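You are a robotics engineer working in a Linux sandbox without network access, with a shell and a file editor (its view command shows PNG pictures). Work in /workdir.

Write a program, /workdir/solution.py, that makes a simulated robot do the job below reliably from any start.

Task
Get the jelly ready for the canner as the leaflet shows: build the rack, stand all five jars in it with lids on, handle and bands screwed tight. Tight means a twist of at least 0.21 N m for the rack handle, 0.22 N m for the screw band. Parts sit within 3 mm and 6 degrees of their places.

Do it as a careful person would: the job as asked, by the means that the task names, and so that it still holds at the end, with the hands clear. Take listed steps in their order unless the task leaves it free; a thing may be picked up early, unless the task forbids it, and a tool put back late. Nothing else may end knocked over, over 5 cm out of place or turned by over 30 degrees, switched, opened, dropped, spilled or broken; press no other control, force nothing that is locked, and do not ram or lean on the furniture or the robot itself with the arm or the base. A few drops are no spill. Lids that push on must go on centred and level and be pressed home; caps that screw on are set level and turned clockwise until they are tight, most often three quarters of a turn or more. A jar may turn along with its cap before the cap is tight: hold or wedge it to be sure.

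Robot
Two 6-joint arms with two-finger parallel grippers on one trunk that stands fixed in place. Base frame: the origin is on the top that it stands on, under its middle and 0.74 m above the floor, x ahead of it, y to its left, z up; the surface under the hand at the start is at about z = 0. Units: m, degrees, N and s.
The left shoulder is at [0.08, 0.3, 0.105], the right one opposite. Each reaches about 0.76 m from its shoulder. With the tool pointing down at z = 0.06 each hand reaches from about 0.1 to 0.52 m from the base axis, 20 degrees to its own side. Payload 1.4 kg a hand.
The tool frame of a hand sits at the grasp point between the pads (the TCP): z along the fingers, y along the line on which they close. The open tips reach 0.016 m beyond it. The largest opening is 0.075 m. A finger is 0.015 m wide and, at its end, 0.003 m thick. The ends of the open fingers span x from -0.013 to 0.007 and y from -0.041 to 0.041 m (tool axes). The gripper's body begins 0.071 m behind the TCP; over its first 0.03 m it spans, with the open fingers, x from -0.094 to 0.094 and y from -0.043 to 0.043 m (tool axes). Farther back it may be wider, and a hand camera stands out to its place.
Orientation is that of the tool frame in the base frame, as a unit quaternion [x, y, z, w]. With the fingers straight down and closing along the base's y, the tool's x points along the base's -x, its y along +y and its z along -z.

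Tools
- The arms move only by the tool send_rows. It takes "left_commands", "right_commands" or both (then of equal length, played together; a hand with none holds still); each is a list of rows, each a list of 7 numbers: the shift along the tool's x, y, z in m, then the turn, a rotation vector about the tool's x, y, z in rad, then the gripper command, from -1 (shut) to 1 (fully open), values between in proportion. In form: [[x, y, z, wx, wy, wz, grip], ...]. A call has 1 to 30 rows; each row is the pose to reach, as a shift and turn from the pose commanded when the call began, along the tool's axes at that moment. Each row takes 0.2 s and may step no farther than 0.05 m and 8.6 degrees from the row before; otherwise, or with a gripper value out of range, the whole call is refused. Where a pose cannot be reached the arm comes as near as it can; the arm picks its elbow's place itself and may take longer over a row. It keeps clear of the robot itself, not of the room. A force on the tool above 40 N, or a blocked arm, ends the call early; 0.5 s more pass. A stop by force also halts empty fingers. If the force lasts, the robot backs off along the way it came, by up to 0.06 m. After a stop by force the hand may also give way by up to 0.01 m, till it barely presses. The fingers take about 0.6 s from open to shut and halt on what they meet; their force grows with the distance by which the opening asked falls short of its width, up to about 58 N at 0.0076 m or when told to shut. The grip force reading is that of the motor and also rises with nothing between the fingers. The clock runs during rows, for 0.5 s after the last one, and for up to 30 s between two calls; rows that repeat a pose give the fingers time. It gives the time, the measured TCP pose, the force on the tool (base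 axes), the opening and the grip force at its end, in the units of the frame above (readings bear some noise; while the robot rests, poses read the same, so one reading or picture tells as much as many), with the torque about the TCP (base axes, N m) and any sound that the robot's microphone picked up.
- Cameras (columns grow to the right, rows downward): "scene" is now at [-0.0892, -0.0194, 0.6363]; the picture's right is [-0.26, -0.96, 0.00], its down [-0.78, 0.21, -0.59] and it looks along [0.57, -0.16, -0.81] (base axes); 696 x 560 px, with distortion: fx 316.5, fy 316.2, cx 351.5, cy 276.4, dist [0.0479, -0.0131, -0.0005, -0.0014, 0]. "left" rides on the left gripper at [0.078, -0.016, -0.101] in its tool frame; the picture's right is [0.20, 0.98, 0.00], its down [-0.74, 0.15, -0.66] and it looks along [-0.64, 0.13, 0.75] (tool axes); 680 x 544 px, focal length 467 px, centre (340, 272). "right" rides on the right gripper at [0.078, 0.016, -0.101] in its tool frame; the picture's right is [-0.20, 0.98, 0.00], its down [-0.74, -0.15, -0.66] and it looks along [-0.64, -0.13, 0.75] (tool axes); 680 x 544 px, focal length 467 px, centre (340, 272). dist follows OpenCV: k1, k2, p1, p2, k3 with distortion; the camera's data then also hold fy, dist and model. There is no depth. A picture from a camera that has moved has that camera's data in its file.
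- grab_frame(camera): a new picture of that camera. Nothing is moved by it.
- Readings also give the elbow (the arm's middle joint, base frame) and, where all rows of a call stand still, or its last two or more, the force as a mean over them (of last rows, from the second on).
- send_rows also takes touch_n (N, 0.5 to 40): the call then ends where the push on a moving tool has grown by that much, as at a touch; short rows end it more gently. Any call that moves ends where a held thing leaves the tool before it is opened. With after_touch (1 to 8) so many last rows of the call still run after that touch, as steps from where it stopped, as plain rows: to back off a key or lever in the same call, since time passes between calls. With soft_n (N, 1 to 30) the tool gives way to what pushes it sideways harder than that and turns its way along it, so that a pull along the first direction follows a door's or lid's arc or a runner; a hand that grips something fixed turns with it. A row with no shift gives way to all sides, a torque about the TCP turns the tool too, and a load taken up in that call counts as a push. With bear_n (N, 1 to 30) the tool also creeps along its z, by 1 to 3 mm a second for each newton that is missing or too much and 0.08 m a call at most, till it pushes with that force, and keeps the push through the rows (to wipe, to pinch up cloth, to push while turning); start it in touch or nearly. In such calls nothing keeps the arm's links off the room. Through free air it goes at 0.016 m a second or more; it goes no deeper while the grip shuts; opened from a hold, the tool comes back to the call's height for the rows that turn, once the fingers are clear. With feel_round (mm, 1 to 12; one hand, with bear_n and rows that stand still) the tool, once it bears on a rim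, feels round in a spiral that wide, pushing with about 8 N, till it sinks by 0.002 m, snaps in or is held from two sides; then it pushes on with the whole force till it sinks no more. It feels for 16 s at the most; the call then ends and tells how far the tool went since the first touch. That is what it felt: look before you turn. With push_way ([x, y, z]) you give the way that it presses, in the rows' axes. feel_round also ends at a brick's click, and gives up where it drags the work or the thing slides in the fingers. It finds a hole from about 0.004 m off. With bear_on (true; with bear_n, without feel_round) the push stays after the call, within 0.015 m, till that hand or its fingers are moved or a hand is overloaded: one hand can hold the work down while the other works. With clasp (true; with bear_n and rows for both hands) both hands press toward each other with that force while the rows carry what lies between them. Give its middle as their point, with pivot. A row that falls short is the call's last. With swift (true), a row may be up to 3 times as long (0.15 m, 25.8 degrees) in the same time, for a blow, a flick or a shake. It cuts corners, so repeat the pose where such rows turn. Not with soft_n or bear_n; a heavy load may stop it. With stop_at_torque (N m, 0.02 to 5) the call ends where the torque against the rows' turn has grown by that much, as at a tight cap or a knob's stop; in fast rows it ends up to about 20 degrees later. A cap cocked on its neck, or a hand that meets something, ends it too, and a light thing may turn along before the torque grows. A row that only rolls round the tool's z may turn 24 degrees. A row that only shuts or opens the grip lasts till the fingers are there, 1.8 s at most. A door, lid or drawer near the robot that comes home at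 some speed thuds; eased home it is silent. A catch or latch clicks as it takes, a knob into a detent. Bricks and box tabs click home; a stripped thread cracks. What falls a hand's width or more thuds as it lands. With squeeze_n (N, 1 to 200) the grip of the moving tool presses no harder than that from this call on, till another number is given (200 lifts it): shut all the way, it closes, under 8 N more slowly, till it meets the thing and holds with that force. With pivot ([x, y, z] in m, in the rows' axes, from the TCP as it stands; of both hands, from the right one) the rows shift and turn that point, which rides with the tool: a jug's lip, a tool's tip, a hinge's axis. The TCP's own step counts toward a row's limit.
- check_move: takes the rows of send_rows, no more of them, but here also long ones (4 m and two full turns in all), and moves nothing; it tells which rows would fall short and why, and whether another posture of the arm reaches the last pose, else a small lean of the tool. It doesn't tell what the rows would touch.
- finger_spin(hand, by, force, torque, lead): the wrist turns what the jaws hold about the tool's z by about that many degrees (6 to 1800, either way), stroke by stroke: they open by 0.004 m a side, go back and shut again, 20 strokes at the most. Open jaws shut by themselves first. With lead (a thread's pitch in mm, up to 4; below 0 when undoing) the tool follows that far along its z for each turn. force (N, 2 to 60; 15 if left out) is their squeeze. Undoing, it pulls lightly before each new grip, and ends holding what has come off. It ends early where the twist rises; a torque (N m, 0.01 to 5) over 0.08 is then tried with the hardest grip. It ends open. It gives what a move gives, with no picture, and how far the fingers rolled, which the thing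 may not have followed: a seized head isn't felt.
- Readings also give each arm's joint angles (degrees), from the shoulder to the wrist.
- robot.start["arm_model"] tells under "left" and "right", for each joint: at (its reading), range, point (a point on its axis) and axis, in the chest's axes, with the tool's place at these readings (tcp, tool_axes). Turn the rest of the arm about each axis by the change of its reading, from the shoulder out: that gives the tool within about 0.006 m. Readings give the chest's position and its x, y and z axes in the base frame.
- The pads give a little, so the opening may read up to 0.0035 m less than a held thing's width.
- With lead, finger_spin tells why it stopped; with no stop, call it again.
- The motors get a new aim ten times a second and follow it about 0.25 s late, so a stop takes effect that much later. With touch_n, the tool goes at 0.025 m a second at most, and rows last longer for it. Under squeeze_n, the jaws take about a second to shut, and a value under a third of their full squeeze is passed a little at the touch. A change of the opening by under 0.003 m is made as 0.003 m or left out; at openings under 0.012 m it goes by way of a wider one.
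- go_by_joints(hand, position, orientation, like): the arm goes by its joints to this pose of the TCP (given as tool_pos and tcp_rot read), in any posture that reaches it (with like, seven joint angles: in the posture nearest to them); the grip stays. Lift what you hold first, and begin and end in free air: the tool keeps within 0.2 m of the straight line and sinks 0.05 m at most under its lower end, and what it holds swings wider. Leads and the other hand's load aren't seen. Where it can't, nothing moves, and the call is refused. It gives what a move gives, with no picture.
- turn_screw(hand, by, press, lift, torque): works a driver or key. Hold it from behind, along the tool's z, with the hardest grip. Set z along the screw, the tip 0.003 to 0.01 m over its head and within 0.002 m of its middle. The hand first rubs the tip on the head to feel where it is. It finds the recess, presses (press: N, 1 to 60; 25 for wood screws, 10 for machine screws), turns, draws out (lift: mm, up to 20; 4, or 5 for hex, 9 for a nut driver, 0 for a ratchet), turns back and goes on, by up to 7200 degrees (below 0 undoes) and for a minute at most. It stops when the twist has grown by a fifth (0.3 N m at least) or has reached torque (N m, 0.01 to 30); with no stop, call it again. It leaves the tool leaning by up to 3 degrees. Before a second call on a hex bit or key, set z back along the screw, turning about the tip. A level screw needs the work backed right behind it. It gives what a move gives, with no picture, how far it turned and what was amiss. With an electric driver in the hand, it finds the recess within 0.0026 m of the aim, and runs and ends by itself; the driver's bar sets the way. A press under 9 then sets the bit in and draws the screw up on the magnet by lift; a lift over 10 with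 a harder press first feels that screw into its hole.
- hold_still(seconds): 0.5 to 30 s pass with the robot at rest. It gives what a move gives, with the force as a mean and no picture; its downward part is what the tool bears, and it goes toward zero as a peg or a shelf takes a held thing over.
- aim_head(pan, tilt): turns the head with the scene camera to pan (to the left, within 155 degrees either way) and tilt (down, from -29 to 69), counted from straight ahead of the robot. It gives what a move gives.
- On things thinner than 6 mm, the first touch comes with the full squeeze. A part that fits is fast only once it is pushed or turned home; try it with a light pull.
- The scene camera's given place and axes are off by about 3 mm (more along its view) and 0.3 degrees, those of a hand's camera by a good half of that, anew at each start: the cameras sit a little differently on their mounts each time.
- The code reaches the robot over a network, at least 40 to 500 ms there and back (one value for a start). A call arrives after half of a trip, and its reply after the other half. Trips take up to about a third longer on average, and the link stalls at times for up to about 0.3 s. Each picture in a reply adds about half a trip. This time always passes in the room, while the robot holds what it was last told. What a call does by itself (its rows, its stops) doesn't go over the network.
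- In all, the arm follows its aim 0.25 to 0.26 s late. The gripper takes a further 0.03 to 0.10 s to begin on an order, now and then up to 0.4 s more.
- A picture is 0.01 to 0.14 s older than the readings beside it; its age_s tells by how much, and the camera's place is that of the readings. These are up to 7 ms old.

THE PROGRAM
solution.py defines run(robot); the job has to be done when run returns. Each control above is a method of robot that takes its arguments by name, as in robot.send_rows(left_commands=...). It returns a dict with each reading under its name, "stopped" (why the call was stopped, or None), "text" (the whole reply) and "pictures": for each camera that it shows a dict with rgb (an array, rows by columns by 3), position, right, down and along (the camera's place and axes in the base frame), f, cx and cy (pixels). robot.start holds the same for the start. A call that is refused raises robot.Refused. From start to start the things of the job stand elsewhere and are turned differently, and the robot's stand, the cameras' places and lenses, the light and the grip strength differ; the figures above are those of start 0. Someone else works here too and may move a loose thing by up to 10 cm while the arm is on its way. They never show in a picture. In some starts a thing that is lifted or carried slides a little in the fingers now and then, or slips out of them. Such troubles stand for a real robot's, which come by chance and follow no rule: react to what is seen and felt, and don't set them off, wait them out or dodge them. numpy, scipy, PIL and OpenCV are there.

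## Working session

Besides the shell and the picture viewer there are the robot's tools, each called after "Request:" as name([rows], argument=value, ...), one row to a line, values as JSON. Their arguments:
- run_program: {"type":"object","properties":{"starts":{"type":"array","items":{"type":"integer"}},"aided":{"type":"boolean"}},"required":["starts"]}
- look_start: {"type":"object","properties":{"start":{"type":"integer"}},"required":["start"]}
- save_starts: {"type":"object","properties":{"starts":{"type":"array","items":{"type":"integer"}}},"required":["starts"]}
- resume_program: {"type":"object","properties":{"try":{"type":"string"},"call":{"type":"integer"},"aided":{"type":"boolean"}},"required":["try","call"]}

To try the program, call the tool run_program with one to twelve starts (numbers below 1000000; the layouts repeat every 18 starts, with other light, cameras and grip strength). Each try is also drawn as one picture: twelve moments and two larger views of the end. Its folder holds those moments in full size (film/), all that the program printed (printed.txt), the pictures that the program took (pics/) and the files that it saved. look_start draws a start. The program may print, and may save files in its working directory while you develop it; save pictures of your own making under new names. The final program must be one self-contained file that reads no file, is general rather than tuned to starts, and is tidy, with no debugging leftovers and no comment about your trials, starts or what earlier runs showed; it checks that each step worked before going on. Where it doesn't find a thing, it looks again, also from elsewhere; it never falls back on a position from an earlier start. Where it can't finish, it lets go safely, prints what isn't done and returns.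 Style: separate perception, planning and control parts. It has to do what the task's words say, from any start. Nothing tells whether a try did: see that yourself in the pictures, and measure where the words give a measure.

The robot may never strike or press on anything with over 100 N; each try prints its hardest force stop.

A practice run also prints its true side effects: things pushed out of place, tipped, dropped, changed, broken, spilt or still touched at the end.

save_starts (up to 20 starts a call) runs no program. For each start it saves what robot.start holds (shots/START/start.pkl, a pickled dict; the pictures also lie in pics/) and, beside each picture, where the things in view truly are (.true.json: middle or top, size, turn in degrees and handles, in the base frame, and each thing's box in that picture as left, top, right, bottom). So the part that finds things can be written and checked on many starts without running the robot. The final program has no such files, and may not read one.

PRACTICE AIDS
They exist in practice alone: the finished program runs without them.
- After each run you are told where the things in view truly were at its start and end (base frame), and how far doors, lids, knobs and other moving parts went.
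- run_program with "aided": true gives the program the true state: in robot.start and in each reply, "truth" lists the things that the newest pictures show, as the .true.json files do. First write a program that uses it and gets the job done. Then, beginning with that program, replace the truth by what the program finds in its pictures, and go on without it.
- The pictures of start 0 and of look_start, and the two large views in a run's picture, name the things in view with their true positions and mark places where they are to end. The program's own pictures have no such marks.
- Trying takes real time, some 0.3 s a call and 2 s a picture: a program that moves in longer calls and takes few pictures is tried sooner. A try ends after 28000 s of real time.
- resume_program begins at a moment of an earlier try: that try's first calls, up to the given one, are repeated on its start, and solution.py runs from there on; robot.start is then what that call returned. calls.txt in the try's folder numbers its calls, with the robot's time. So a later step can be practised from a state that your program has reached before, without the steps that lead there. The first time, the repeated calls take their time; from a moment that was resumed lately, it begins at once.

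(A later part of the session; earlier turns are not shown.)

Request:
run_program(starts=[182,183,184,185,186,187,188,189,190,191,192,193], aided=false)

```text
start 182: the program ran to its end; ended at 2308 s after 1423 calls; force stops 0; side effects: none; picture: runs/051_start182/film.png
truly, at the start (base frame, m): canning rack plate middle [0.345, -0.128, 0.026], turned -2.0 degrees; rack spacer middle [0.394, -0.289, 0.021], turned 89.0 degrees; jar divider middle [0.396, -0.416, 0.015], turned -90.0 degrees; small jelly jar middle [0.472, 0.253, 0.039], turned -90.0 degrees; flat jar lid middle [0.397, 0.077, 0.019], turned -90.0 degrees; small jelly jar middle [0.472, 0.165, 0.039], turned -90.0 degrees; flat jar lid middle [0.322, 0.253, 0.019], turned -90.0 degrees; small jelly jar middle [0.472, 0.077, 0.039], turned -90.0 degrees; flat jar lid middle [0.322, 0.165, 0.019], turned -90.0 degrees; small jelly jar middle [0.397, 0.253, 0.039], turned -90.0 degrees; flat jar lid middle [0.322, 0.077, 0.019], turned -90.0 degrees; small jelly jar middle [0.397, 0.165, 0.039], turned -90.0 degrees; flat jar lid middle [0.247, 0.253, 0.019], turned -90.0 degrees; rack handle middle [0.476, -0.528, 0.064], turned -90.0 degrees; screw band middle [0.199, 0.17, 0.012], turned 175.0 degrees; screw band middle [0.15, 0.085, 0.007], turned -103.0 degrees
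truly, at the end (base frame, m): canning rack plate middle [0.339, -0.13, 0.026], turned 64.0 degrees; rack spacer middle [0.338, -0.131, 0.019], turned -174.0 degrees; jar divider middle [0.333, -0.128, 0.039], turned 65.0 degrees; small jelly jar middle [0.406, -0.117, 0.037], turned 65.0 degrees; flat jar lid middle [0.293, -0.181, 0.067], turned -129.0 degrees; small jelly jar middle [0.371, -0.187, 0.037], turned 76.0 degrees; flat jar lid middle [0.406, -0.118, 0.067], turned 146.0 degrees; small jelly jar middle [0.293, -0.18, 0.037], turned -93.0 degrees; flat jar lid middle [0.279, -0.102, 0.067], turned 52.0 degrees; small jelly jar middle [0.28, -0.101, 0.037], turned 131.0 degrees; flat jar lid middle [0.348, -0.064, 0.067], turned -124.0 degrees; small jelly jar middle [0.348, -0.064, 0.037], turned 61.0 degrees; flat jar lid middle [0.372, -0.186, 0.067], turned -161.0 degrees; rack handle middle [0.339, -0.13, 0.102], turned 16.0 degrees; screw band middle [0.293, -0.18, 0.064], turned 16.0 degrees; screw band middle [0.406, -0.117, 0.064], turned 20.0 degrees
Setback: the divider doesn't sit well.
The rack is built and all five jars are sealed.

start 183: the program ran to its end; ended at 4451 s after 1556 calls; force stops 0; side effects: none; picture: runs/051_start183/film.png
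truly, at the start (base frame, m): canning rack plate middle [0.369, 0.19, 0.026], turned -97.0 degrees; rack spacer middle [0.398, 0.04, 0.009], turned 7.0 degrees; jar divider middle [0.406, -0.125, 0.015], turned -90.0 degrees; small jelly jar middle [0.504, 0.559, 0.039], turned 153.0 degrees; flat jar lid middle [0.397, 0.377, 0.019], turned -90.0 degrees; small jelly jar middle [0.491, 0.462, 0.039], turned 77.0 degrees; flat jar lid middle [0.322, 0.553, 0.019], turned -90.0 degrees; small jelly jar middle [0.472, 0.377, 0.039], turned -90.0 degrees; flat jar lid middle [0.322, 0.465, 0.019], turned -90.0 degrees; small jelly jar middle [0.397, 0.553, 0.039], turned -90.0 degrees; flat jar lid middle [0.322, 0.377, 0.019], turned -90.0 degrees; small jelly jar middle [0.397, 0.465, 0.039], turned -90.0 degrees; flat jar lid middle [0.247, 0.553, 0.019], turned -90.0 degrees; rack handle middle [0.486, -0.237, 0.064], turned -90.0 degrees; screw band middle [0.047, 0.472, 0.007], turned 93.0 degrees; screw band middle [0.173, 0.366, 0.007], turned 87.0 degrees
truly, at the end (base frame, m): canning rack plate middle [0.369, 0.19, 0.026], turned -97.0 degrees; rack spacer middle [0.398, 0.04, 0.009], turned 7.0 degrees; jar divider middle [0.406, -0.125, 0.015], turned -90.0 degrees; small jelly jar middle [0.504, 0.559, 0.039], turned 153.0 degrees; flat jar lid middle [0.397, 0.377, 0.019], turned -90.0 degrees; small jelly jar middle [0.491, 0.462, 0.039], turned 77.0 degrees; flat jar lid middle [0.322, 0.553, 0.019], turned -90.0 degrees; small jelly jar middle [0.472, 0.377, 0.039], turned -90.0 degrees; flat jar lid middle [0.322, 0.465, 0.019], turned -90.0 degrees; small jelly jar middle [0.397, 0.553, 0.039], turned -90.0 degrees; flat jar lid middle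 [0.322, 0.377, 0.019], turned -90.0 degrees; small jelly jar middle [0.397, 0.465, 0.039], turned -90.0 degrees; flat jar lid middle [0.247, 0.553, 0.019], turned -90.0 degrees; rack handle middle [0.486, -0.237, 0.064], turned -90.0 degrees; screw band middle [0.047, 0.472, 0.007], turned 93.0 degrees; screw band middle [0.173, 0.366, 0.007], turned 87.0 degrees
Setback: the spacer is not where it was.
Setback: the spacer is not where it was.
Setback: the spacer is not where it was.
Setback: the spacer is not where it was.
Setback: the spacer is not where it was.
Setback: the spacer is not where it was.
Setback: no spacer is within reach.
Setback: the spacer is not where it was.
Setback: the spacer is not where it was.
Setback: the spacer is not where it was.
Setback: the spacer lies otherwise than it seemed to.
Setback: the spacer lies otherwise than it seemed to.
Not done: 1 spacer(s) not in the rack; 1 divider(s) not in the rack; 1 handle(s) not in the rack; 5 jar(s) not in the rack; 5 lid(s) not in the rack; 5 band(s) not in the rack.

start 184: the program ran to its end; ended at 2428 s after 1432 calls; force stops 0; side effects: none; picture: runs/051_start184/film.png
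truly, at the start (base frame, m): canning rack plate middle [0.356, -0.132, 0.026], turned -90.0 degrees; rack spacer middle [0.498, -0.215, 0.013], turned -44.0 degrees; jar divider middle [0.406, -0.425, 0.015], turned -90.0 degrees; small jelly jar middle [0.497, 0.236, 0.039], turned 167.0 degrees; flat jar lid middle [0.404, 0.059, 0.019], turned -88.0 degrees; small jelly jar middle [0.494, 0.114, 0.039], turned -90.0 degrees; flat jar lid middle [0.324, 0.232, 0.019], turned -88.0 degrees; small jelly jar middle [0.487, 0.036, 0.039], turned 109.0 degrees; flat jar lid middle [0.326, 0.144, 0.019], turned -88.0 degrees; small jelly jar middle [0.399, 0.235, 0.039], turned -88.0 degrees; flat jar lid middle [0.329, 0.056, 0.019], turned -88.0 degrees; small jelly jar middle [0.417, 0.132, 0.039], turned 177.0 degrees; flat jar lid middle [0.249, 0.23, 0.019], turned -88.0 degrees; screw band middle [0.094, 0.027, 0.007], turned -166.0 degrees; screw band middle [0.064, 0.156, 0.007], turned 142.0 degrees; screw band middle [0.254, -0.302, 0.015], turned -34.0 degrees
truly, at the end (base frame, m): canning rack plate middle [0.355, -0.131, 0.026], turned -91.0 degrees; rack spacer middle [0.355, -0.131, 0.019], turned -21.0 degrees; jar divider middle [0.357, -0.125, 0.039], turned -20.0 degrees; small jelly jar middle [0.376, -0.07, 0.037], turned -2.0 degrees; flat jar lid middle [0.375, -0.194, 0.067], turned -39.0 degrees; small jelly jar middle [0.421, -0.132, 0.037], turned 50.0 degrees; flat jar lid middle [0.421, -0.133, 0.067], turned 66.0 degrees; small jelly jar middle [0.375, -0.194, 0.037], turned 116.0 degrees; flat jar lid middle [0.299, -0.17, 0.067], turned -154.0 degrees; small jelly jar middle [0.301, -0.09, 0.037], turned 142.0 degrees; flat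 jar lid middle [0.376, -0.071, 0.067], turned 121.0 degrees; small jelly jar middle [0.299, -0.17, 0.037], turned 123.0 degrees; flat jar lid middle [0.302, -0.091, 0.067], turned 62.0 degrees; rack handle middle [0.355, -0.131, 0.102], turned 131.0 degrees; screw band middle [0.375, -0.194, 0.064], turned -36.0 degrees; screw band middle [0.299, -0.17, 0.064], turned -164.0 degrees
Setback: the spacer lies otherwise than it seemed to.
Setback: the lid doesn't sit well.
The rack is built and all five jars are sealed.

start 185: the program ran to its end; ended at 2183 s after 1321 calls; force stops 0; side effects: none; picture: runs/051_start185/film.png
truly, at the start (base frame, m): canning rack plate middle [0.358, 0.164, 0.026], turned -84.0 degrees; rack spacer middle [0.502, 0.064, 0.013], turned 107.0 degrees; jar divider middle [0.406, -0.125, 0.015], turned -90.0 degrees; small jelly jar middle [0.509, 0.556, 0.039], turned -12.0 degrees; flat jar lid middle [0.397, 0.377, 0.019], turned -90.0 degrees; small jelly jar middle [0.486, 0.449, 0.039], turned -169.0 degrees; flat jar lid middle [0.322, 0.553, 0.019], turned -90.0 degrees; small jelly jar middle [0.493, 0.348, 0.039], turned -43.0 degrees; flat jar lid middle [0.322, 0.465, 0.019], turned -90.0 degrees; small jelly jar middle [0.397, 0.553, 0.039], turned -90.0 degrees; flat jar lid middle [0.322, 0.377, 0.019], turned -90.0 degrees; small jelly jar middle [0.389, 0.438, 0.039], turned 179.0 degrees; flat jar lid middle [0.247, 0.553, 0.019], turned -90.0 degrees; rack handle middle [0.335, -0.258, 0.016], turned -133.0 degrees; screw band middle [0.061, 0.549, 0.007], turned 25.0 degrees; screw band middle [0.238, 0.333, 0.015], turned 34.0 degrees
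truly, at the end (base frame, m): canning rack plate middle [0.356, 0.164, 0.026], turned -84.0 degrees; rack spacer middle [0.356, 0.164, 0.019], turned 87.0 degrees; jar divider middle [0.363, 0.165, 0.039], turned -85.0 degrees; small jelly jar middle [0.3, 0.199, 0.037], turned -88.0 degrees; flat jar lid middle [0.307, 0.119, 0.067], turned 130.0 degrees; small jelly jar middle [0.421, 0.169, 0.037], turned 110.0 degrees; flat jar lid middle [0.422, 0.169, 0.067], turned -5.0 degrees; small jelly jar middle [0.306, 0.119, 0.037], turned 127.0 degrees; flat jar lid middle [0.382, 0.102, 0.067], turned 2.0 degrees; small jelly jar middle [0.371, 0.229, 0.037], turned 9.0 degrees; flat jar lid middle [0.371, 0.23, 0.067], turned -155.0 degrees; small jelly jar middle [0.382, 0.103, 0.037], turned -4.0 degrees; flat jar lid middle [0.301, 0.199, 0.067], turned -31.0 degrees; rack handle middle [0.356, 0.164, 0.102], turned -47.0 degrees; screw band middle [0.382, 0.103, 0.064], turned 1.0 degrees; screw band middle [0.371, 0.229, 0.064], turned -16.0 degrees
Setback: the left arm was stopped: stopped in row 5 (left hand): the held thing left the tool; the commanded pose is now the measured one.
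Setback: the lid doesn't sit well.
The rack is built and all five jars are sealed.

start 186: the program ran to its end; ended at 3143 s after 1872 calls; force stops 0; side effects: none; picture: runs/051_start186/film.png
truly, at the start (base frame, m): canning rack plate middle [0.385, -0.144, 0.026], turned 3.0 degrees; rack spacer middle [0.365, -0.265, 0.009], turned 2.0 degrees; jar divider middle [0.406, -0.425, 0.015], turned -90.0 degrees; small jelly jar middle [0.506, 0.262, 0.039], turned -103.0 degrees; flat jar lid middle [0.397, 0.077, 0.019], turned -90.0 degrees; small jelly jar middle [0.523, 0.179, 0.036], turned 20.0 degrees; flat jar lid middle [0.322, 0.253, 0.019], turned -90.0 degrees; small jelly jar middle [0.484, 0.038, 0.039], turned -143.0 degrees; flat jar lid middle [0.322, 0.165, 0.019], turned -90.0 degrees; small jelly jar middle [0.388, 0.252, 0.039], turned -164.0 degrees; flat jar lid middle [0.322, 0.077, 0.019], turned -90.0 degrees; small jelly jar middle [0.435, 0.145, 0.039], turned -89.0 degrees; flat jar lid middle [0.247, 0.253, 0.019], turned -90.0 degrees; rack handle middle [0.474, -0.557, 0.021], turned 179.0 degrees; screw band middle [0.256, 0.087, 0.015], turned -7.0 degrees; screw band middle [0.137, 0.122, 0.007], turned 86.0 degrees
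truly, at the end (base frame, m): canning rack plate middle [0.384, -0.139, 0.026], turned 1.0 degrees; rack spacer middle [0.384, -0.139, 0.019], turned 88.0 degrees; jar divider middle [0.39, -0.138, 0.039], turned -71.0 degrees; small jelly jar middle [0.447, -0.117, 0.037], turned 163.0 degrees; flat jar lid middle [0.322, -0.119, 0.067], turned -164.0 degrees; small jelly jar middle [0.382, -0.072, 0.037], turned -62.0 degrees; flat jar lid middle [0.425, -0.192, 0.067], turned 126.0 degrees; small jelly jar middle [0.322, -0.119, 0.037], turned 152.0 degrees; flat jar lid middle [0.383, -0.073, 0.067], turned 133.0 degrees; small jelly jar middle [0.426, -0.191, 0.037], turned -72.0 degrees; flat jar lid middle [0.447, -0.118, 0.067], turned -174.0 degrees; small jelly jar middle [0.345, -0.195, 0.037], turned -135.0 degrees; flat jar lid middle [0.346, -0.195, 0.067], turned 167.0 degrees; rack handle middle [0.384, -0.139, 0.102], turned 159.0 degrees; screw band middle [0.345, -0.195, 0.064], turned -19.0 degrees; screw band middle [0.382, -0.072, 0.064], turned 38.0 degrees
Setback: the spacer lies otherwise than it seemed to.
Setback: the band doesn't go into its place.
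Setback: the lid doesn't sit well.
Setback: the lid doesn't sit well.
Setback: the hand doesn't get to the band.
Setback: the fingers missed the band.
Setback: the hand doesn't get to the band.
The rack is built and all five jars are sealed.

start 187: the program ran to its end; ended at 2539 s after 1436 calls; force stops 0; side effects: none; picture: runs/051_start187/film.png
truly, at the start (base frame, m): canning rack plate middle [0.303, -0.18, 0.026], turned 105.0 degrees; rack spacer middle [0.5, -0.215, 0.013], turned -22.0 degrees; jar divider middle [0.406, -0.475, 0.015], turned -90.0 degrees; small jelly jar middle [0.472, 0.203, 0.039], turned -90.0 degrees; flat jar lid middle [0.397, 0.027, 0.019], turned -90.0 degrees; small jelly jar middle [0.524, 0.118, 0.036], turned -106.0 degrees; flat jar lid middle [0.322, 0.203, 0.019], turned -90.0 degrees; small jelly jar middle [0.484, -0.074, 0.031], turned 70.0 degrees; flat jar lid middle [0.322, 0.115, 0.019], turned -90.0 degrees; small jelly jar middle [0.397, 0.203, 0.039], turned -90.0 degrees; flat jar lid middle [0.322, 0.027, 0.019], turned -90.0 degrees; small jelly jar middle [0.397, 0.115, 0.039], turned -90.0 degrees; flat jar lid middle [0.247, 0.203, 0.019], turned -90.0 degrees; screw band middle [0.149, 0.153, 0.007], turned -24.0 degrees; screw band middle [0.205, 0.024, 0.013], turned -78.0 degrees; screw band middle [0.266, -0.393, 0.015], turned 151.0 degrees
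truly, at the end (base frame, m): canning rack plate middle [0.3, -0.178, 0.026], turned 102.0 degrees; rack spacer middle [0.3, -0.178, 0.019], turned -9.0 degrees; jar divider middle [0.304, -0.174, 0.039], turned -43.0 degrees; small jelly jar middle [0.36, -0.204, 0.037], turned 132.0 degrees; flat jar lid middle [0.267, -0.12, 0.067], turned -117.0 degrees; small jelly jar middle [0.346, -0.128, 0.037], turned 116.0 degrees; small jelly jar middle [0.294, -0.244, 0.037], turned -166.0 degrees; flat jar lid middle [0.295, -0.243, 0.067], turned 3.0 degrees; small jelly jar middle [0.268, -0.12, 0.037], turned 139.0 degrees; flat jar lid middle [0.345, -0.129, 0.067], turned -177.0 degrees; small jelly jar middle [0.234, -0.19, 0.037], turned 135.0 degrees; flat jar lid middle [0.233, -0.191, 0.067], turned 110.0 degrees; rack handle middle [0.3, -0.178, 0.102], turned -59.0 degrees; screw band middle [0.294, -0.244, 0.064], turned 161.0 degrees; screw band middle [0.36, -0.204, 0.064], turned 60.0 degrees; screw band middle [0.234, -0.19, 0.064], turned -16.0 degrees
Setback: the spacer lies otherwise than it seemed to.
Setback: the band has swivelled in the fingers.
The rack is built and all five jars are sealed.

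start 188: the program ran to its end; ended at 2326 s after 1288 calls; force stops 0; side effects: none; picture: runs/051_start188/film.png
truly, at the start (base frame, m): canning rack plate middle [0.345, 0.257, 0.026], turned -93.0 degrees; rack spacer middle [0.504, 0.241, 0.013], turned -130.0 degrees; jar divider middle [0.393, 0.016, 0.015], turned -100.0 degrees; small jelly jar middle [0.472, 0.653, 0.039], turned -90.0 degrees; flat jar lid middle [0.397, 0.477, 0.019], turned -90.0 degrees; small jelly jar middle [0.472, 0.565, 0.039], turned -90.0 degrees; flat jar lid middle [0.322, 0.653, 0.019], turned -90.0 degrees; small jelly jar middle [0.497, 0.396, 0.031], turned -101.0 degrees; flat jar lid middle [0.322, 0.565, 0.019], turned -90.0 degrees; small jelly jar middle [0.397, 0.653, 0.039], turned -90.0 degrees; flat jar lid middle [0.322, 0.477, 0.019], turned -90.0 degrees; small jelly jar middle [0.397, 0.565, 0.039], turned -90.0 degrees; flat jar lid middle [0.247, 0.653, 0.019], turned -90.0 degrees; rack handle middle [0.495, -0.14, 0.064], turned -87.0 degrees; screw band middle [0.13, 0.478, 0.007], turned -138.0 degrees; screw band middle [0.236, 0.441, 0.015], turned -131.0 degrees
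truly, at the end (base frame, m): canning rack plate middle [0.344, 0.26, 0.026], turned -95.0 degrees; jar divider middle [0.35, 0.26, 0.039], turned -97.0 degrees; small jelly jar middle [0.285, 0.229, 0.037], turned -162.0 degrees; flat jar lid middle [0.358, 0.196, 0.067], turned -156.0 degrees; small jelly jar middle [0.297, 0.307, 0.037], turned 178.0 degrees; flat jar lid middle [0.285, 0.228, 0.067], turned 154.0 degrees; small jelly jar middle [0.411, 0.253, 0.037], turned -131.0 degrees; flat jar lid middle [0.411, 0.254, 0.067], turned 167.0 degrees; small jelly jar middle [0.357, 0.195, 0.037], turned -123.0 degrees; flat jar lid middle [0.371, 0.323, 0.067], turned 170.0 degrees; small jelly jar middle [0.372, 0.323, 0.037], turned -153.0 degrees; flat jar lid middle [0.297, 0.307, 0.067], turned -43.0 degrees; rack handle middle [0.344, 0.26, 0.102], turned -43.0 degrees; screw band middle [0.285, 0.229, 0.064], turned -103.0 degrees; screw band middle [0.411, 0.253, 0.064], turned 78.0 degrees; screw band middle [0.297, 0.307, 0.064], turned -173.0 degrees
The rack is built and all five jars are sealed.

start 189: the program ran to its end; ended at 2449 s after 1357 calls; force stops 0; side effects: none; picture: runs/051_start189/film.png
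truly, at the start (base frame, m): canning rack plate middle [0.303, -0.149, 0.026], turned -80.0 degrees; rack spacer middle [0.456, -0.262, 0.009], turned -5.0 degrees; jar divider middle [0.406, -0.425, 0.015], turned -90.0 degrees; small jelly jar middle [0.469, 0.273, 0.039], turned -79.0 degrees; flat jar lid middle [0.397, 0.077, 0.019], turned -90.0 degrees; small jelly jar middle [0.526, 0.159, 0.036], turned -31.0 degrees; flat jar lid middle [0.322, 0.253, 0.019], turned -90.0 degrees; small jelly jar middle [0.474, -0.036, 0.031], turned 99.0 degrees; flat jar lid middle [0.322, 0.165, 0.019], turned -90.0 degrees; small jelly jar middle [0.397, 0.253, 0.039], turned -90.0 degrees; flat jar lid middle [0.322, 0.077, 0.019], turned -90.0 degrees; small jelly jar middle [0.397, 0.165, 0.039], turned -90.0 degrees; flat jar lid middle [0.247, 0.253, 0.019], turned -90.0 degrees; rack handle middle [0.332, -0.557, 0.018], turned -153.0 degrees; screw band middle [0.103, 0.109, 0.007], turned -139.0 degrees; screw band middle [0.203, 0.034, 0.011], turned -82.0 degrees
truly, at the end (base frame, m): canning rack plate middle [0.295, -0.13, 0.026], turned -94.0 degrees; rack spacer middle [0.295, -0.13, 0.019], turned 4.0 degrees; jar divider middle [0.298, -0.124, 0.039], turned -23.0 degrees; small jelly jar middle [0.362, -0.135, 0.037], turned 36.0 degrees; flat jar lid middle [0.238, -0.165, 0.067], turned 156.0 degrees; small jelly jar middle [0.238, -0.164, 0.037], turned -86.0 degrees; flat jar lid middle [0.362, -0.136, 0.067], turned 130.0 degrees; small jelly jar middle [0.312, -0.194, 0.037], turned -147.0 degrees; flat jar lid middle [0.313, -0.193, 0.067], turned -120.0 degrees; small jelly jar middle [0.322, -0.068, 0.037], turned 72.0 degrees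; flat jar lid middle [0.323, -0.069, 0.067], turned -72.0 degrees; small jelly jar middle [0.244, -0.086, 0.037], turned 88.0 degrees; flat jar lid middle [0.245, -0.086, 0.067], turned 49.0 degrees; rack handle middle [0.295, -0.13, 0.102], turned -179.0 degrees; screw band middle [0.312, -0.194, 0.064], turned -6.0 degrees; screw band middle [0.244, -0.086, 0.064], turned 161.0 degrees
The rack is built and all five jars are sealed.

start 190: the program ran to its end; ended at 1243 s after 436 calls; force stops 0; side effects: none; picture: runs/051_start190/film.png
truly, at the start (base frame, m): canning rack plate middle [0.382, -0.161, 0.026], turned -93.0 degrees; rack spacer middle [0.439, -0.304, 0.013], turned 128.0 degrees; jar divider middle [0.406, -0.475, 0.015], turned -90.0 degrees; small jelly jar middle [0.472, 0.203, 0.039], turned -90.0 degrees; flat jar lid middle [0.397, 0.027, 0.019], turned -90.0 degrees; small jelly jar middle [0.488, 0.087, 0.039], turned -66.0 degrees; flat jar lid middle [0.322, 0.203, 0.019], turned -90.0 degrees; small jelly jar middle [0.488, -0.004, 0.039], turned -159.0 degrees; flat jar lid middle [0.322, 0.115, 0.019], turned -90.0 degrees; small jelly jar middle [0.397, 0.203, 0.039], turned -90.0 degrees; flat jar lid middle [0.322, 0.027, 0.019], turned -90.0 degrees; small jelly jar middle [0.397, 0.115, 0.039], turned -90.0 degrees; flat jar lid middle [0.247, 0.203, 0.019], turned -90.0 degrees; rack handle middle [0.39, -0.629, 0.013], turned -91.0 degrees; screw band middle [0.045, 0.137, 0.007], turned 159.0 degrees; screw band middle [0.123, 0.035, 0.007], turned 126.0 degrees
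truly, at the end (base frame, m): canning rack plate middle [0.416, -0.209, 0.026], turned -95.0 degrees; rack spacer middle [0.416, -0.209, 0.019], turned 144.0 degrees; jar divider middle [0.422, -0.208, 0.04], turned -78.0 degrees; small jelly jar middle [0.472, 0.203, 0.039], turned -90.0 degrees; flat jar lid middle [0.397, 0.027, 0.019], turned -90.0 degrees; small jelly jar middle [0.488, 0.087, 0.039], turned -66.0 degrees; flat jar lid middle [0.322, 0.203, 0.019], turned -90.0 degrees; small jelly jar middle [0.488, -0.004, 0.039], turned -159.0 degrees; flat jar lid middle [0.322, 0.115, 0.019], turned -90.0 degrees; small jelly jar middle [0.397, 0.203, 0.039], turned -90.0 degrees; flat jar lid middle [0.322, 0.027, 0.019], turned -90.0 degrees; small jelly jar middle [0.397, 0.115, 0.039], turned -90.0 degrees; flat jar lid middle [0.247, 0.203, 0.019], turned -90.0 degrees; rack handle middle [0.484, -0.261, 0.033], turned 122.0 degrees; screw band middle [0.045, 0.137, 0.007], turned 159.0 degrees; screw band middle [0.123, 0.035, 0.007], turned 126.0 degrees
Setback: the divider is not where it was.
Setback: the handle is not where it was.
Setback: no handle is within reach.
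Setback: no handle is within reach.
Setback: no handle is within reach.
Setback: no handle is within reach.
Setback: no handle is within reach.
Setback: no handle is within reach.
Setback: no handle is within reach.
Setback: no handle is within reach.
Setback: the handle is not where it was.
Setback: no handle is within reach.
Setback: the handle is not where it was.
Not done: 1 handle(s) not in the rack; 5 jar(s) not in the rack; 5 lid(s) not in the rack; 5 band(s) not in the rack.

start 191: the program ran to its end; ended at 2606 s after 1486 calls; force stops 0; side effects: none; picture: runs/051_start191/film.png
truly, at the start (base frame, m): canning rack plate middle [0.347, -0.164, 0.026], turned -94.0 degrees; rack spacer middle [0.471, -0.304, 0.013], turned -176.0 degrees; jar divider middle [0.406, -0.475, 0.015], turned -90.0 degrees; small jelly jar middle [0.472, 0.203, 0.039], turned -90.0 degrees; flat jar lid middle [0.397, 0.027, 0.019], turned -90.0 degrees; small jelly jar middle [0.505, 0.107, 0.039], turned -84.0 degrees; flat jar lid middle [0.322, 0.203, 0.019], turned -90.0 degrees; small jelly jar middle [0.502, 0.017, 0.039], turned 89.0 degrees; flat jar lid middle [0.322, 0.115, 0.019], turned -90.0 degrees; small jelly jar middle [0.397, 0.203, 0.039], turned -90.0 degrees; flat jar lid middle [0.322, 0.027, 0.019], turned -90.0 degrees; small jelly jar middle [0.397, 0.115, 0.039], turned -90.0 degrees; flat jar lid middle [0.247, 0.203, 0.019], turned -90.0 degrees; rack handle middle [0.42, -0.627, 0.013], turned -103.0 degrees; screw band middle [0.122, 0.028, 0.007], turned -136.0 degrees; screw band middle [0.252, 0.132, 0.015], turned 130.0 degrees
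truly, at the end (base frame, m): canning rack plate middle [0.345, -0.162, 0.026], turned -96.0 degrees; rack spacer middle [0.345, -0.162, 0.019], turned -144.0 degrees; jar divider middle [0.348, -0.157, 0.039], turned -25.0 degrees; small jelly jar middle [0.411, -0.171, 0.037], turned 116.0 degrees; flat jar lid middle [0.41, -0.172, 0.067], turned 92.0 degrees; small jelly jar middle [0.358, -0.229, 0.037], turned -89.0 degrees; flat jar lid middle [0.358, -0.228, 0.067], turned -145.0 degrees; small jelly jar middle [0.373, -0.101, 0.037], turned -18.0 degrees; flat jar lid middle [0.299, -0.117, 0.067], turned -46.0 degrees; small jelly jar middle [0.298, -0.117, 0.037], turned 118.0 degrees; flat jar lid middle [0.372, -0.102, 0.067], turned -174.0 degrees; small jelly jar middle [0.289, -0.193, 0.037], turned -128.0 degrees; flat jar lid middle [0.289, -0.194, 0.067], turned -160.0 degrees; rack handle middle [0.345, -0.162, 0.102], turned -125.0 degrees; screw band middle [0.358, -0.229, 0.064], turned -20.0 degrees; screw band middle [0.289, -0.193, 0.064], turned -29.0 degrees
Setback: the right arm was stopped: stopped in row 6 (right hand): the held thing left the tool; the commanded pose is now the measured one.
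Setback: the right arm was stopped: stopped in row 7 (right hand): the held thing left the tool; the commanded pose is now the measured one.
The rack is built and all five jars are sealed.

start 192: the program ran to its end; ended at 2484 s after 1355 calls; force stops 0; side effects: none; picture: runs/051_start192/film.png
truly, at the start (base frame, m): canning rack plate middle [0.3, 0.02, 0.026], turned -90.0 degrees; rack spacer middle [0.452, 0.012, 0.013], turned 37.0 degrees; jar divider middle [0.356, -0.275, 0.015], turned -90.0 degrees; small jelly jar middle [0.422, 0.403, 0.039], turned -90.0 degrees; flat jar lid middle [0.347, 0.227, 0.019], turned -90.0 degrees; small jelly jar middle [0.422, 0.315, 0.039], turned -90.0 degrees; flat jar lid middle [0.272, 0.403, 0.019], turned -90.0 degrees; small jelly jar middle [0.435, 0.201, 0.039], turned -62.0 degrees; flat jar lid middle [0.272, 0.315, 0.019], turned -90.0 degrees; small jelly jar middle [0.347, 0.403, 0.039], turned -90.0 degrees; flat jar lid middle [0.272, 0.227, 0.019], turned -90.0 degrees; small jelly jar middle [0.347, 0.315, 0.039], turned -90.0 degrees; rack handle middle [0.421, -0.41, 0.018], turned -83.0 degrees; screw band middle [0.153, 0.278, 0.013], turned -61.0 degrees; screw band middle [0.182, 0.195, 0.015], turned 57.0 degrees; screw band middle [0.102, -0.154, 0.007], turned -113.0 degrees
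truly, at the end (base frame, m): canning rack plate middle [0.308, 0.028, 0.026], turned -92.0 degrees; rack spacer middle [0.308, 0.028, 0.019], turned 26.0 degrees; jar divider middle [0.31, 0.034, 0.039], turned -20.0 degrees; small jelly jar middle [0.326, -0.036, 0.037], turned 157.0 degrees; flat jar lid middle [0.332, 0.09, 0.067], turned -127.0 degrees; small jelly jar middle [0.375, 0.024, 0.037], turned -108.0 degrees; flat jar lid middle [0.256, 0.069, 0.067], turned 90.0 degrees; small jelly jar middle [0.255, 0.069, 0.037], turned -150.0 degrees; flat jar lid middle [0.326, -0.035, 0.067], turned 114.0 degrees; small jelly jar middle [0.332, 0.089, 0.037], turned -90.0 degrees; flat jar lid middle [0.255, -0.011, 0.067], turned 165.0 degrees; small jelly jar middle [0.254, -0.011, 0.037], turned 162.0 degrees; flat jar lid middle [0.376, 0.025, 0.067], turned 165.0 degrees; rack handle middle [0.308, 0.028, 0.102], turned -72.0 degrees; screw band middle [0.375, 0.024, 0.064], turned 103.0 degrees; screw band middle [0.254, -0.011, 0.064], turned -153.0 degrees
Setback: the spacer is not where it was.
The rack is built and all five jars are sealed.

start 193: the program ran to its end; ended at 2502 s after 1349 calls; force stops 0; side effects: none; picture: runs/051_start193/film.png
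truly, at the start (base frame, m): canning rack plate middle [0.35, -0.13, 0.026], turned -90.0 degrees; rack spacer middle [0.493, -0.05, 0.013], turned 115.0 degrees; jar divider middle [0.406, -0.425, 0.015], turned -90.0 degrees; small jelly jar middle [0.523, 0.265, 0.037], turned -10.0 degrees; flat jar lid middle [0.397, 0.077, 0.019], turned -90.0 degrees; small jelly jar middle [0.472, 0.165, 0.039], turned -90.0 degrees; flat jar lid middle [0.322, 0.253, 0.019], turned -90.0 degrees; small jelly jar middle [0.466, 0.033, 0.039], turned -5.0 degrees; flat jar lid middle [0.322, 0.165, 0.019], turned -90.0 degrees; small jelly jar middle [0.389, 0.237, 0.039], turned 161.0 degrees; flat jar lid middle [0.322, 0.077, 0.019], turned -90.0 degrees; small jelly jar middle [0.397, 0.165, 0.039], turned -90.0 degrees; flat jar lid middle [0.247, 0.253, 0.019], turned -90.0 degrees; screw band middle [0.146, 0.02, 0.007], turned -145.0 degrees; screw band middle [0.164, 0.219, 0.007], turned -147.0 degrees; screw band middle [0.247, -0.337, 0.015], turned -90.0 degrees
truly, at the end (base frame, m): canning rack plate middle [0.347, -0.125, 0.026], turned -94.0 degrees; rack spacer middle [0.346, -0.126, 0.019], turned 106.0 degrees; jar divider middle [0.35, -0.119, 0.039], turned -23.0 degrees; small jelly jar middle [0.412, -0.13, 0.037], turned -169.0 degrees; flat jar lid middle [0.289, -0.161, 0.067], turned -126.0 degrees; small jelly jar middle [0.363, -0.188, 0.037], turned 69.0 degrees; flat jar lid middle [0.412, -0.13, 0.067], turned 128.0 degrees; small jelly jar middle [0.289, -0.16, 0.037], turned -21.0 degrees; flat jar lid middle [0.299, -0.081, 0.067], turned 75.0 degrees; small jelly jar middle [0.298, -0.081, 0.037], turned 56.0 degrees; flat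 jar lid middle [0.373, -0.064, 0.067], turned 91.0 degrees; small jelly jar middle [0.373, -0.063, 0.037], turned -20.0 degrees; flat jar lid middle [0.364, -0.188, 0.067], turned 162.0 degrees; rack handle middle [0.347, -0.125, 0.102], turned 148.0 degrees; screw band middle [0.412, -0.13, 0.064], turned -20.0 degrees; screw band middle [0.289, -0.16, 0.064], turned -116.0 degrees
Setback: the left arm finds no free way.
The rack is built and all five jars are sealed.
```

```bash
cd /workdir; ls runs/051_start183 runs/051_start190; ls runs/051_start183/pics | wc -l; ls runs/051_start190/pics | wc -l; head -5 runs/051_start190/calls.txt; cat dev/lib.py; cat dev/watch.py
```

```text
runs/051_start183:
calls.txt
film
film.png
pics
printed.txt
solution.py

runs/051_start190:
calls.txt
film
film.png
pics
printed.txt
solution.py
1222
354
1 2.4 s send_rows
2 4.9 s send_rows
3 9.8 s send_rows
4 14.7 s send_rows
5 14.9 s grab_frame
import sys, glob, os, pickle, cv2, numpy as np
np.set_printoptions(precision=3,suppress=True,linewidth=190)
exec(''.join(open(f).read() for f in sorted(glob.glob('/workdir/dev/src/*.py'))))
def load(run):
    run=sorted(glob.glob(f'/workdir/runs/{run}*'))[0]
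    log=pickle.load(open(run+'/log.pkl','rb'))
    fs=sorted([f for f in glob.glob(f'{run}/pics/*.png') if not os.path.basename(f).startswith('000_')],key=lambda f:int(os.path.basename(f).split('_')[0]))
    pics=[e for e in log if 'pic' in e]
    fs=fs[len(fs)-len(pics):]
    for e,f in zip(pics,fs):
        e['cam']=list(e['pic'])[0]; e['p']=e['pic'][e['cam']]; e['file']=f
    return log,[None]+pics
def picture(e): return dict(e['p'],rgb=cv2.imread(e['file'])[:,:,::-1].copy())
def view_of(e):
    v=View(picture(e),e['state'][e['cam']]['cam'] if e['cam']!='scene' and 'state' in e else None)
    return v
def grid(ims,cols,out):
    ims=list(ims)
    while len(ims)%cols: ims.append(np.zeros_like(ims[0]))
    cv2.imwrite(f'/workdir/tmp/{out}.png',np.vstack([np.hstack(ims[i:i+cols]) for i in range(0,len(ims),cols)])[:,:,::-1])
def show(v,items,Z=3,S=110,c=None,asp=.7):
    P=[trace(v,sh,F)[1] for sh,F in items]; c=np.vstack(P).mean(0).round() if c is None else np.array(c)
    im=cv2.warpAffine(v.rgb,np.array([[Z,0,-Z*(c[0]-S)+(Z-1)/2],[0,Z,-Z*(c[1]-S*asp)+(Z-1)/2]],float),(int(2*S*Z),int(2*asp*S*Z)),flags=cv2.INTER_CUBIC)
    for px,col in zip(P,((0,0,255),(0,255,0),(255,0,255),(0,255,255))*9):
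        for p in px: cv2.circle(im,tuple(((p-(c-(S,S*asp)))*Z+(Z-1)/2).round().astype(int)),2 if Z>2 else 1,col,-1)
    return im
def hview(e):
    v=view_of(e); st=e['state'][e['cam']]; hide_hand(v,st['tool'],st['width']); return v,st['tool']
def world_of(e):
    w=World(); d=e['world']; K={k.name:k for k in KINDS+(SEALED_JAR,)}
    w.mats,w.leaflet,w.rack,w.cloth,w.pucks=d['mats'],d['leaflet'],d['rack'],d['cloth'],d['pucks']
    w.loose=[Part(K[n],F,s) for n,F,s in d['loose']]; w.ghosts=[Part(K[n],F,s) for n,F,s in d['ghosts']]
    w.placed={(K[n],p):F for (n,p),F in d['placed'].items()}; w.tight={(K[n],p) for n,p in d['tight']}; w.sealed=d.get('sealed',set()); w.upset={K[n] for n in d.get('upset',())}
    return w
def note(*a,**k): pass
def loose_of(w,kind,near=None):
    ps=[p for p in w.loose if p.kind is kind]
    return ps[0] if near is None else min(ps,key=lambda p:distance(p.middle,near))
def tru(e,name): return [(t['centre'],t['yaw'],t['tilt']) for t in e['truth'] if name in t['name']]
def model_of(e,side):
    st=e['state'][side]; vals=np.r_[st['values'],np.zeros(21)][:21]; vals[6:12]=0
    m=ArmModel(side,inverse(st['tool'])@st['cam'],np.radians([0,25,-14.5,-10.3,0,0]),vals)
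    m.stand=st['tool']@inverse(forward(side,st['q']))
    return m

# ---- development only ----
import pickle, time, traceback
np.set_printoptions(precision=2, suppress=True, linewidth=220)
TRUE_NAMES = {'jar': 'jelly', 'sealed jar': 'jelly'}
class Watch:
    log = []; truth = []; t = 0; ncall = 0; npic = 0; job = None; lines = []; t0 = time.time(); marks = []; t0sim = 0; span = 4200; most = 14
def _fmt(k, v):
    if k in ('truth', 'truth2'):
        kind, F = v; name = kind if isinstance(kind, str) else TRUE_NAMES.get(kind.name, kind.name)
        c = F[:3, 3] if isinstance(kind, str) else Part(kind, F).middle
        ts = sorted([t for t in Watch.truth if name in t['name']], key=lambda t: distance(t['centre'], c))[:1]
        return ''.join('T[%s %+.0f,%+.0f z%.0f y%d t%d]' % (name[:3], *((np.array(t['centre']) - c)[:2] * 1e3), 1e3 * t['foot_top_z'][0], t['yaw'], t['tilt']) for t in ts)
    if k == 'hop':
        held = inverse(v.tool) @ v.frame
        return '%s grip%d lean%.0f from %s to %s %s cost %.1f q%s' % (v.side, v.part.kind.grips.index(v.grip), np.degrees(np.arctan2(-held[0, 2], -held[2, 2])), _fmt('', v.frame), v.spot.place, _fmt('', v.spot.frame), v.cost, np.degrees(solve_joints(v.side, v.tool)).round().astype(int))
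    if k == 'world':
        return ' '.join('%s%s(%.0f,%.0f)' % (p.kind.name[0], ('' if p.upright else '_') + '?' * p.doubtful, *p.middle[:2] * 1e3) for p in v.loose)
    if k == 'trace': return ' < '.join('%s:%d' % (f.name, f.lineno) for f in traceback.extract_tb(__import__('sys').exc_info()[2])[::-1])
    if isinstance(v, np.ndarray) and v.shape == (4, 4): return '(%.0f,%.0f,%.1f t%.0f)' % (*v[:3, 3] * 1e3, np.degrees(np.arccos(np.clip(v[2, 2], -1, 1))))
    if isinstance(v, np.ndarray) and v.shape == (6,) and k in ('moved', 'miss', 'off'): return '%s=(%.1f %.1f %.1f|%.1f %.1f %.1f)' % (k, *v[:3] * 1e3, *np.degrees(v[3:]))
    if isinstance(v, np.ndarray): return '%s=[%s]' % (k, ' '.join(('%.1f' if np.abs(v).max() > 2 else '%.2f') % x for x in v.ravel()))
    return '%s=%.2f' % (k, v) if isinstance(v, float) else '%s=%s' % (k, v)
def note(*words, **kw):
    line = '%5.0f #%d p%d ' % (Watch.t, Watch.ncall, Watch.npic) + ' '.join(words) + ' ' + ' '.join(_fmt(k, v) for k, v in kw.items())
    Watch.lines.append(line)
    if Watch.job:
        with open('notes.txt', 'a') as f: f.write(line + '\n')
def dump_world(w):
    P = lambda p: (p.kind.name, p.frame.copy(), p.sure)
    return dict(mats=w.mats, leaflet=w.leaflet, rack=w.rack, cloth=w.cloth, pucks=list(w.pucks), loose=[P(p) for p in w.loose], ghosts=[P(p) for p in w.ghosts],
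                placed={(k.name, p): f for (k, p), f in w.placed.items()}, tight={(k.name, p) for k, p in w.tight}, sealed=set(w.sealed), upset={k.name for k in w.upset})
class Cap(Exception): pass
class Spy:
    def __init__(s, robot): s._r = robot; s.start = robot.start; s.Refused = robot.Refused
    def __getattr__(s, name):
        f = getattr(s._r, name)
        def g(**kw):
            if Watch.t - Watch.t0sim > Watch.span or Watch.job.setbacks > Watch.most: raise Cap()
            r = f(**kw); Watch.ncall += 1; Watch.t = r.get('t', Watch.t)
            if r.get('truth') is not None: Watch.truth = r['truth']
            if r.get('sound'): note('SOUND', str(r['sound']))
            for l in r.get('text', '').split('\n'):
                if 'short by' in l or 'out of reach' in l or 'itself' in l: note('SHORT', l[:260])
            if r.get('pictures'):
                Watch.npic += 1; job = Watch.job
                Watch.log.append(dict(npic=Watch.npic, ncall=Watch.ncall, t=Watch.t, truth=r.get('truth'), pic={c: {k: v for k, v in p.items() if k != 'rgb'} for c, p in r['pictures'].items()}, world=dump_world(job.world),
                    state={side: dict(tool=h.tool, q=h.q, cam=h.tool @ h.model.mount, width=h.width, values=h.model.values, cargo=h.cargo and (h.cargo.kind.name, h.cargo.frame.copy(), h.cargo.kind is SEALED_JAR)) for side, h in job.hands.items()}))
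                if Watch.npic % 20 == 0: pickle.dump(Watch.log, open('log.pkl', 'wb'))
            return r
        return g
def watch(job):
    Watch.job = job; job.link.robot = Spy(job.link.robot)
_run = run
def run(robot):
    try: _run(robot)
    except Cap: print('CAP', Watch.job.world.undone())
    finally:
        pickle.dump(Watch.log, open('log.pkl', 'wb')); print('t=%.0f calls=%d pics=%d real=%.0f cpu=%.0f' % (Watch.t, Watch.ncall, Watch.npic, time.time() - Watch.t0, time.process_time()))
```

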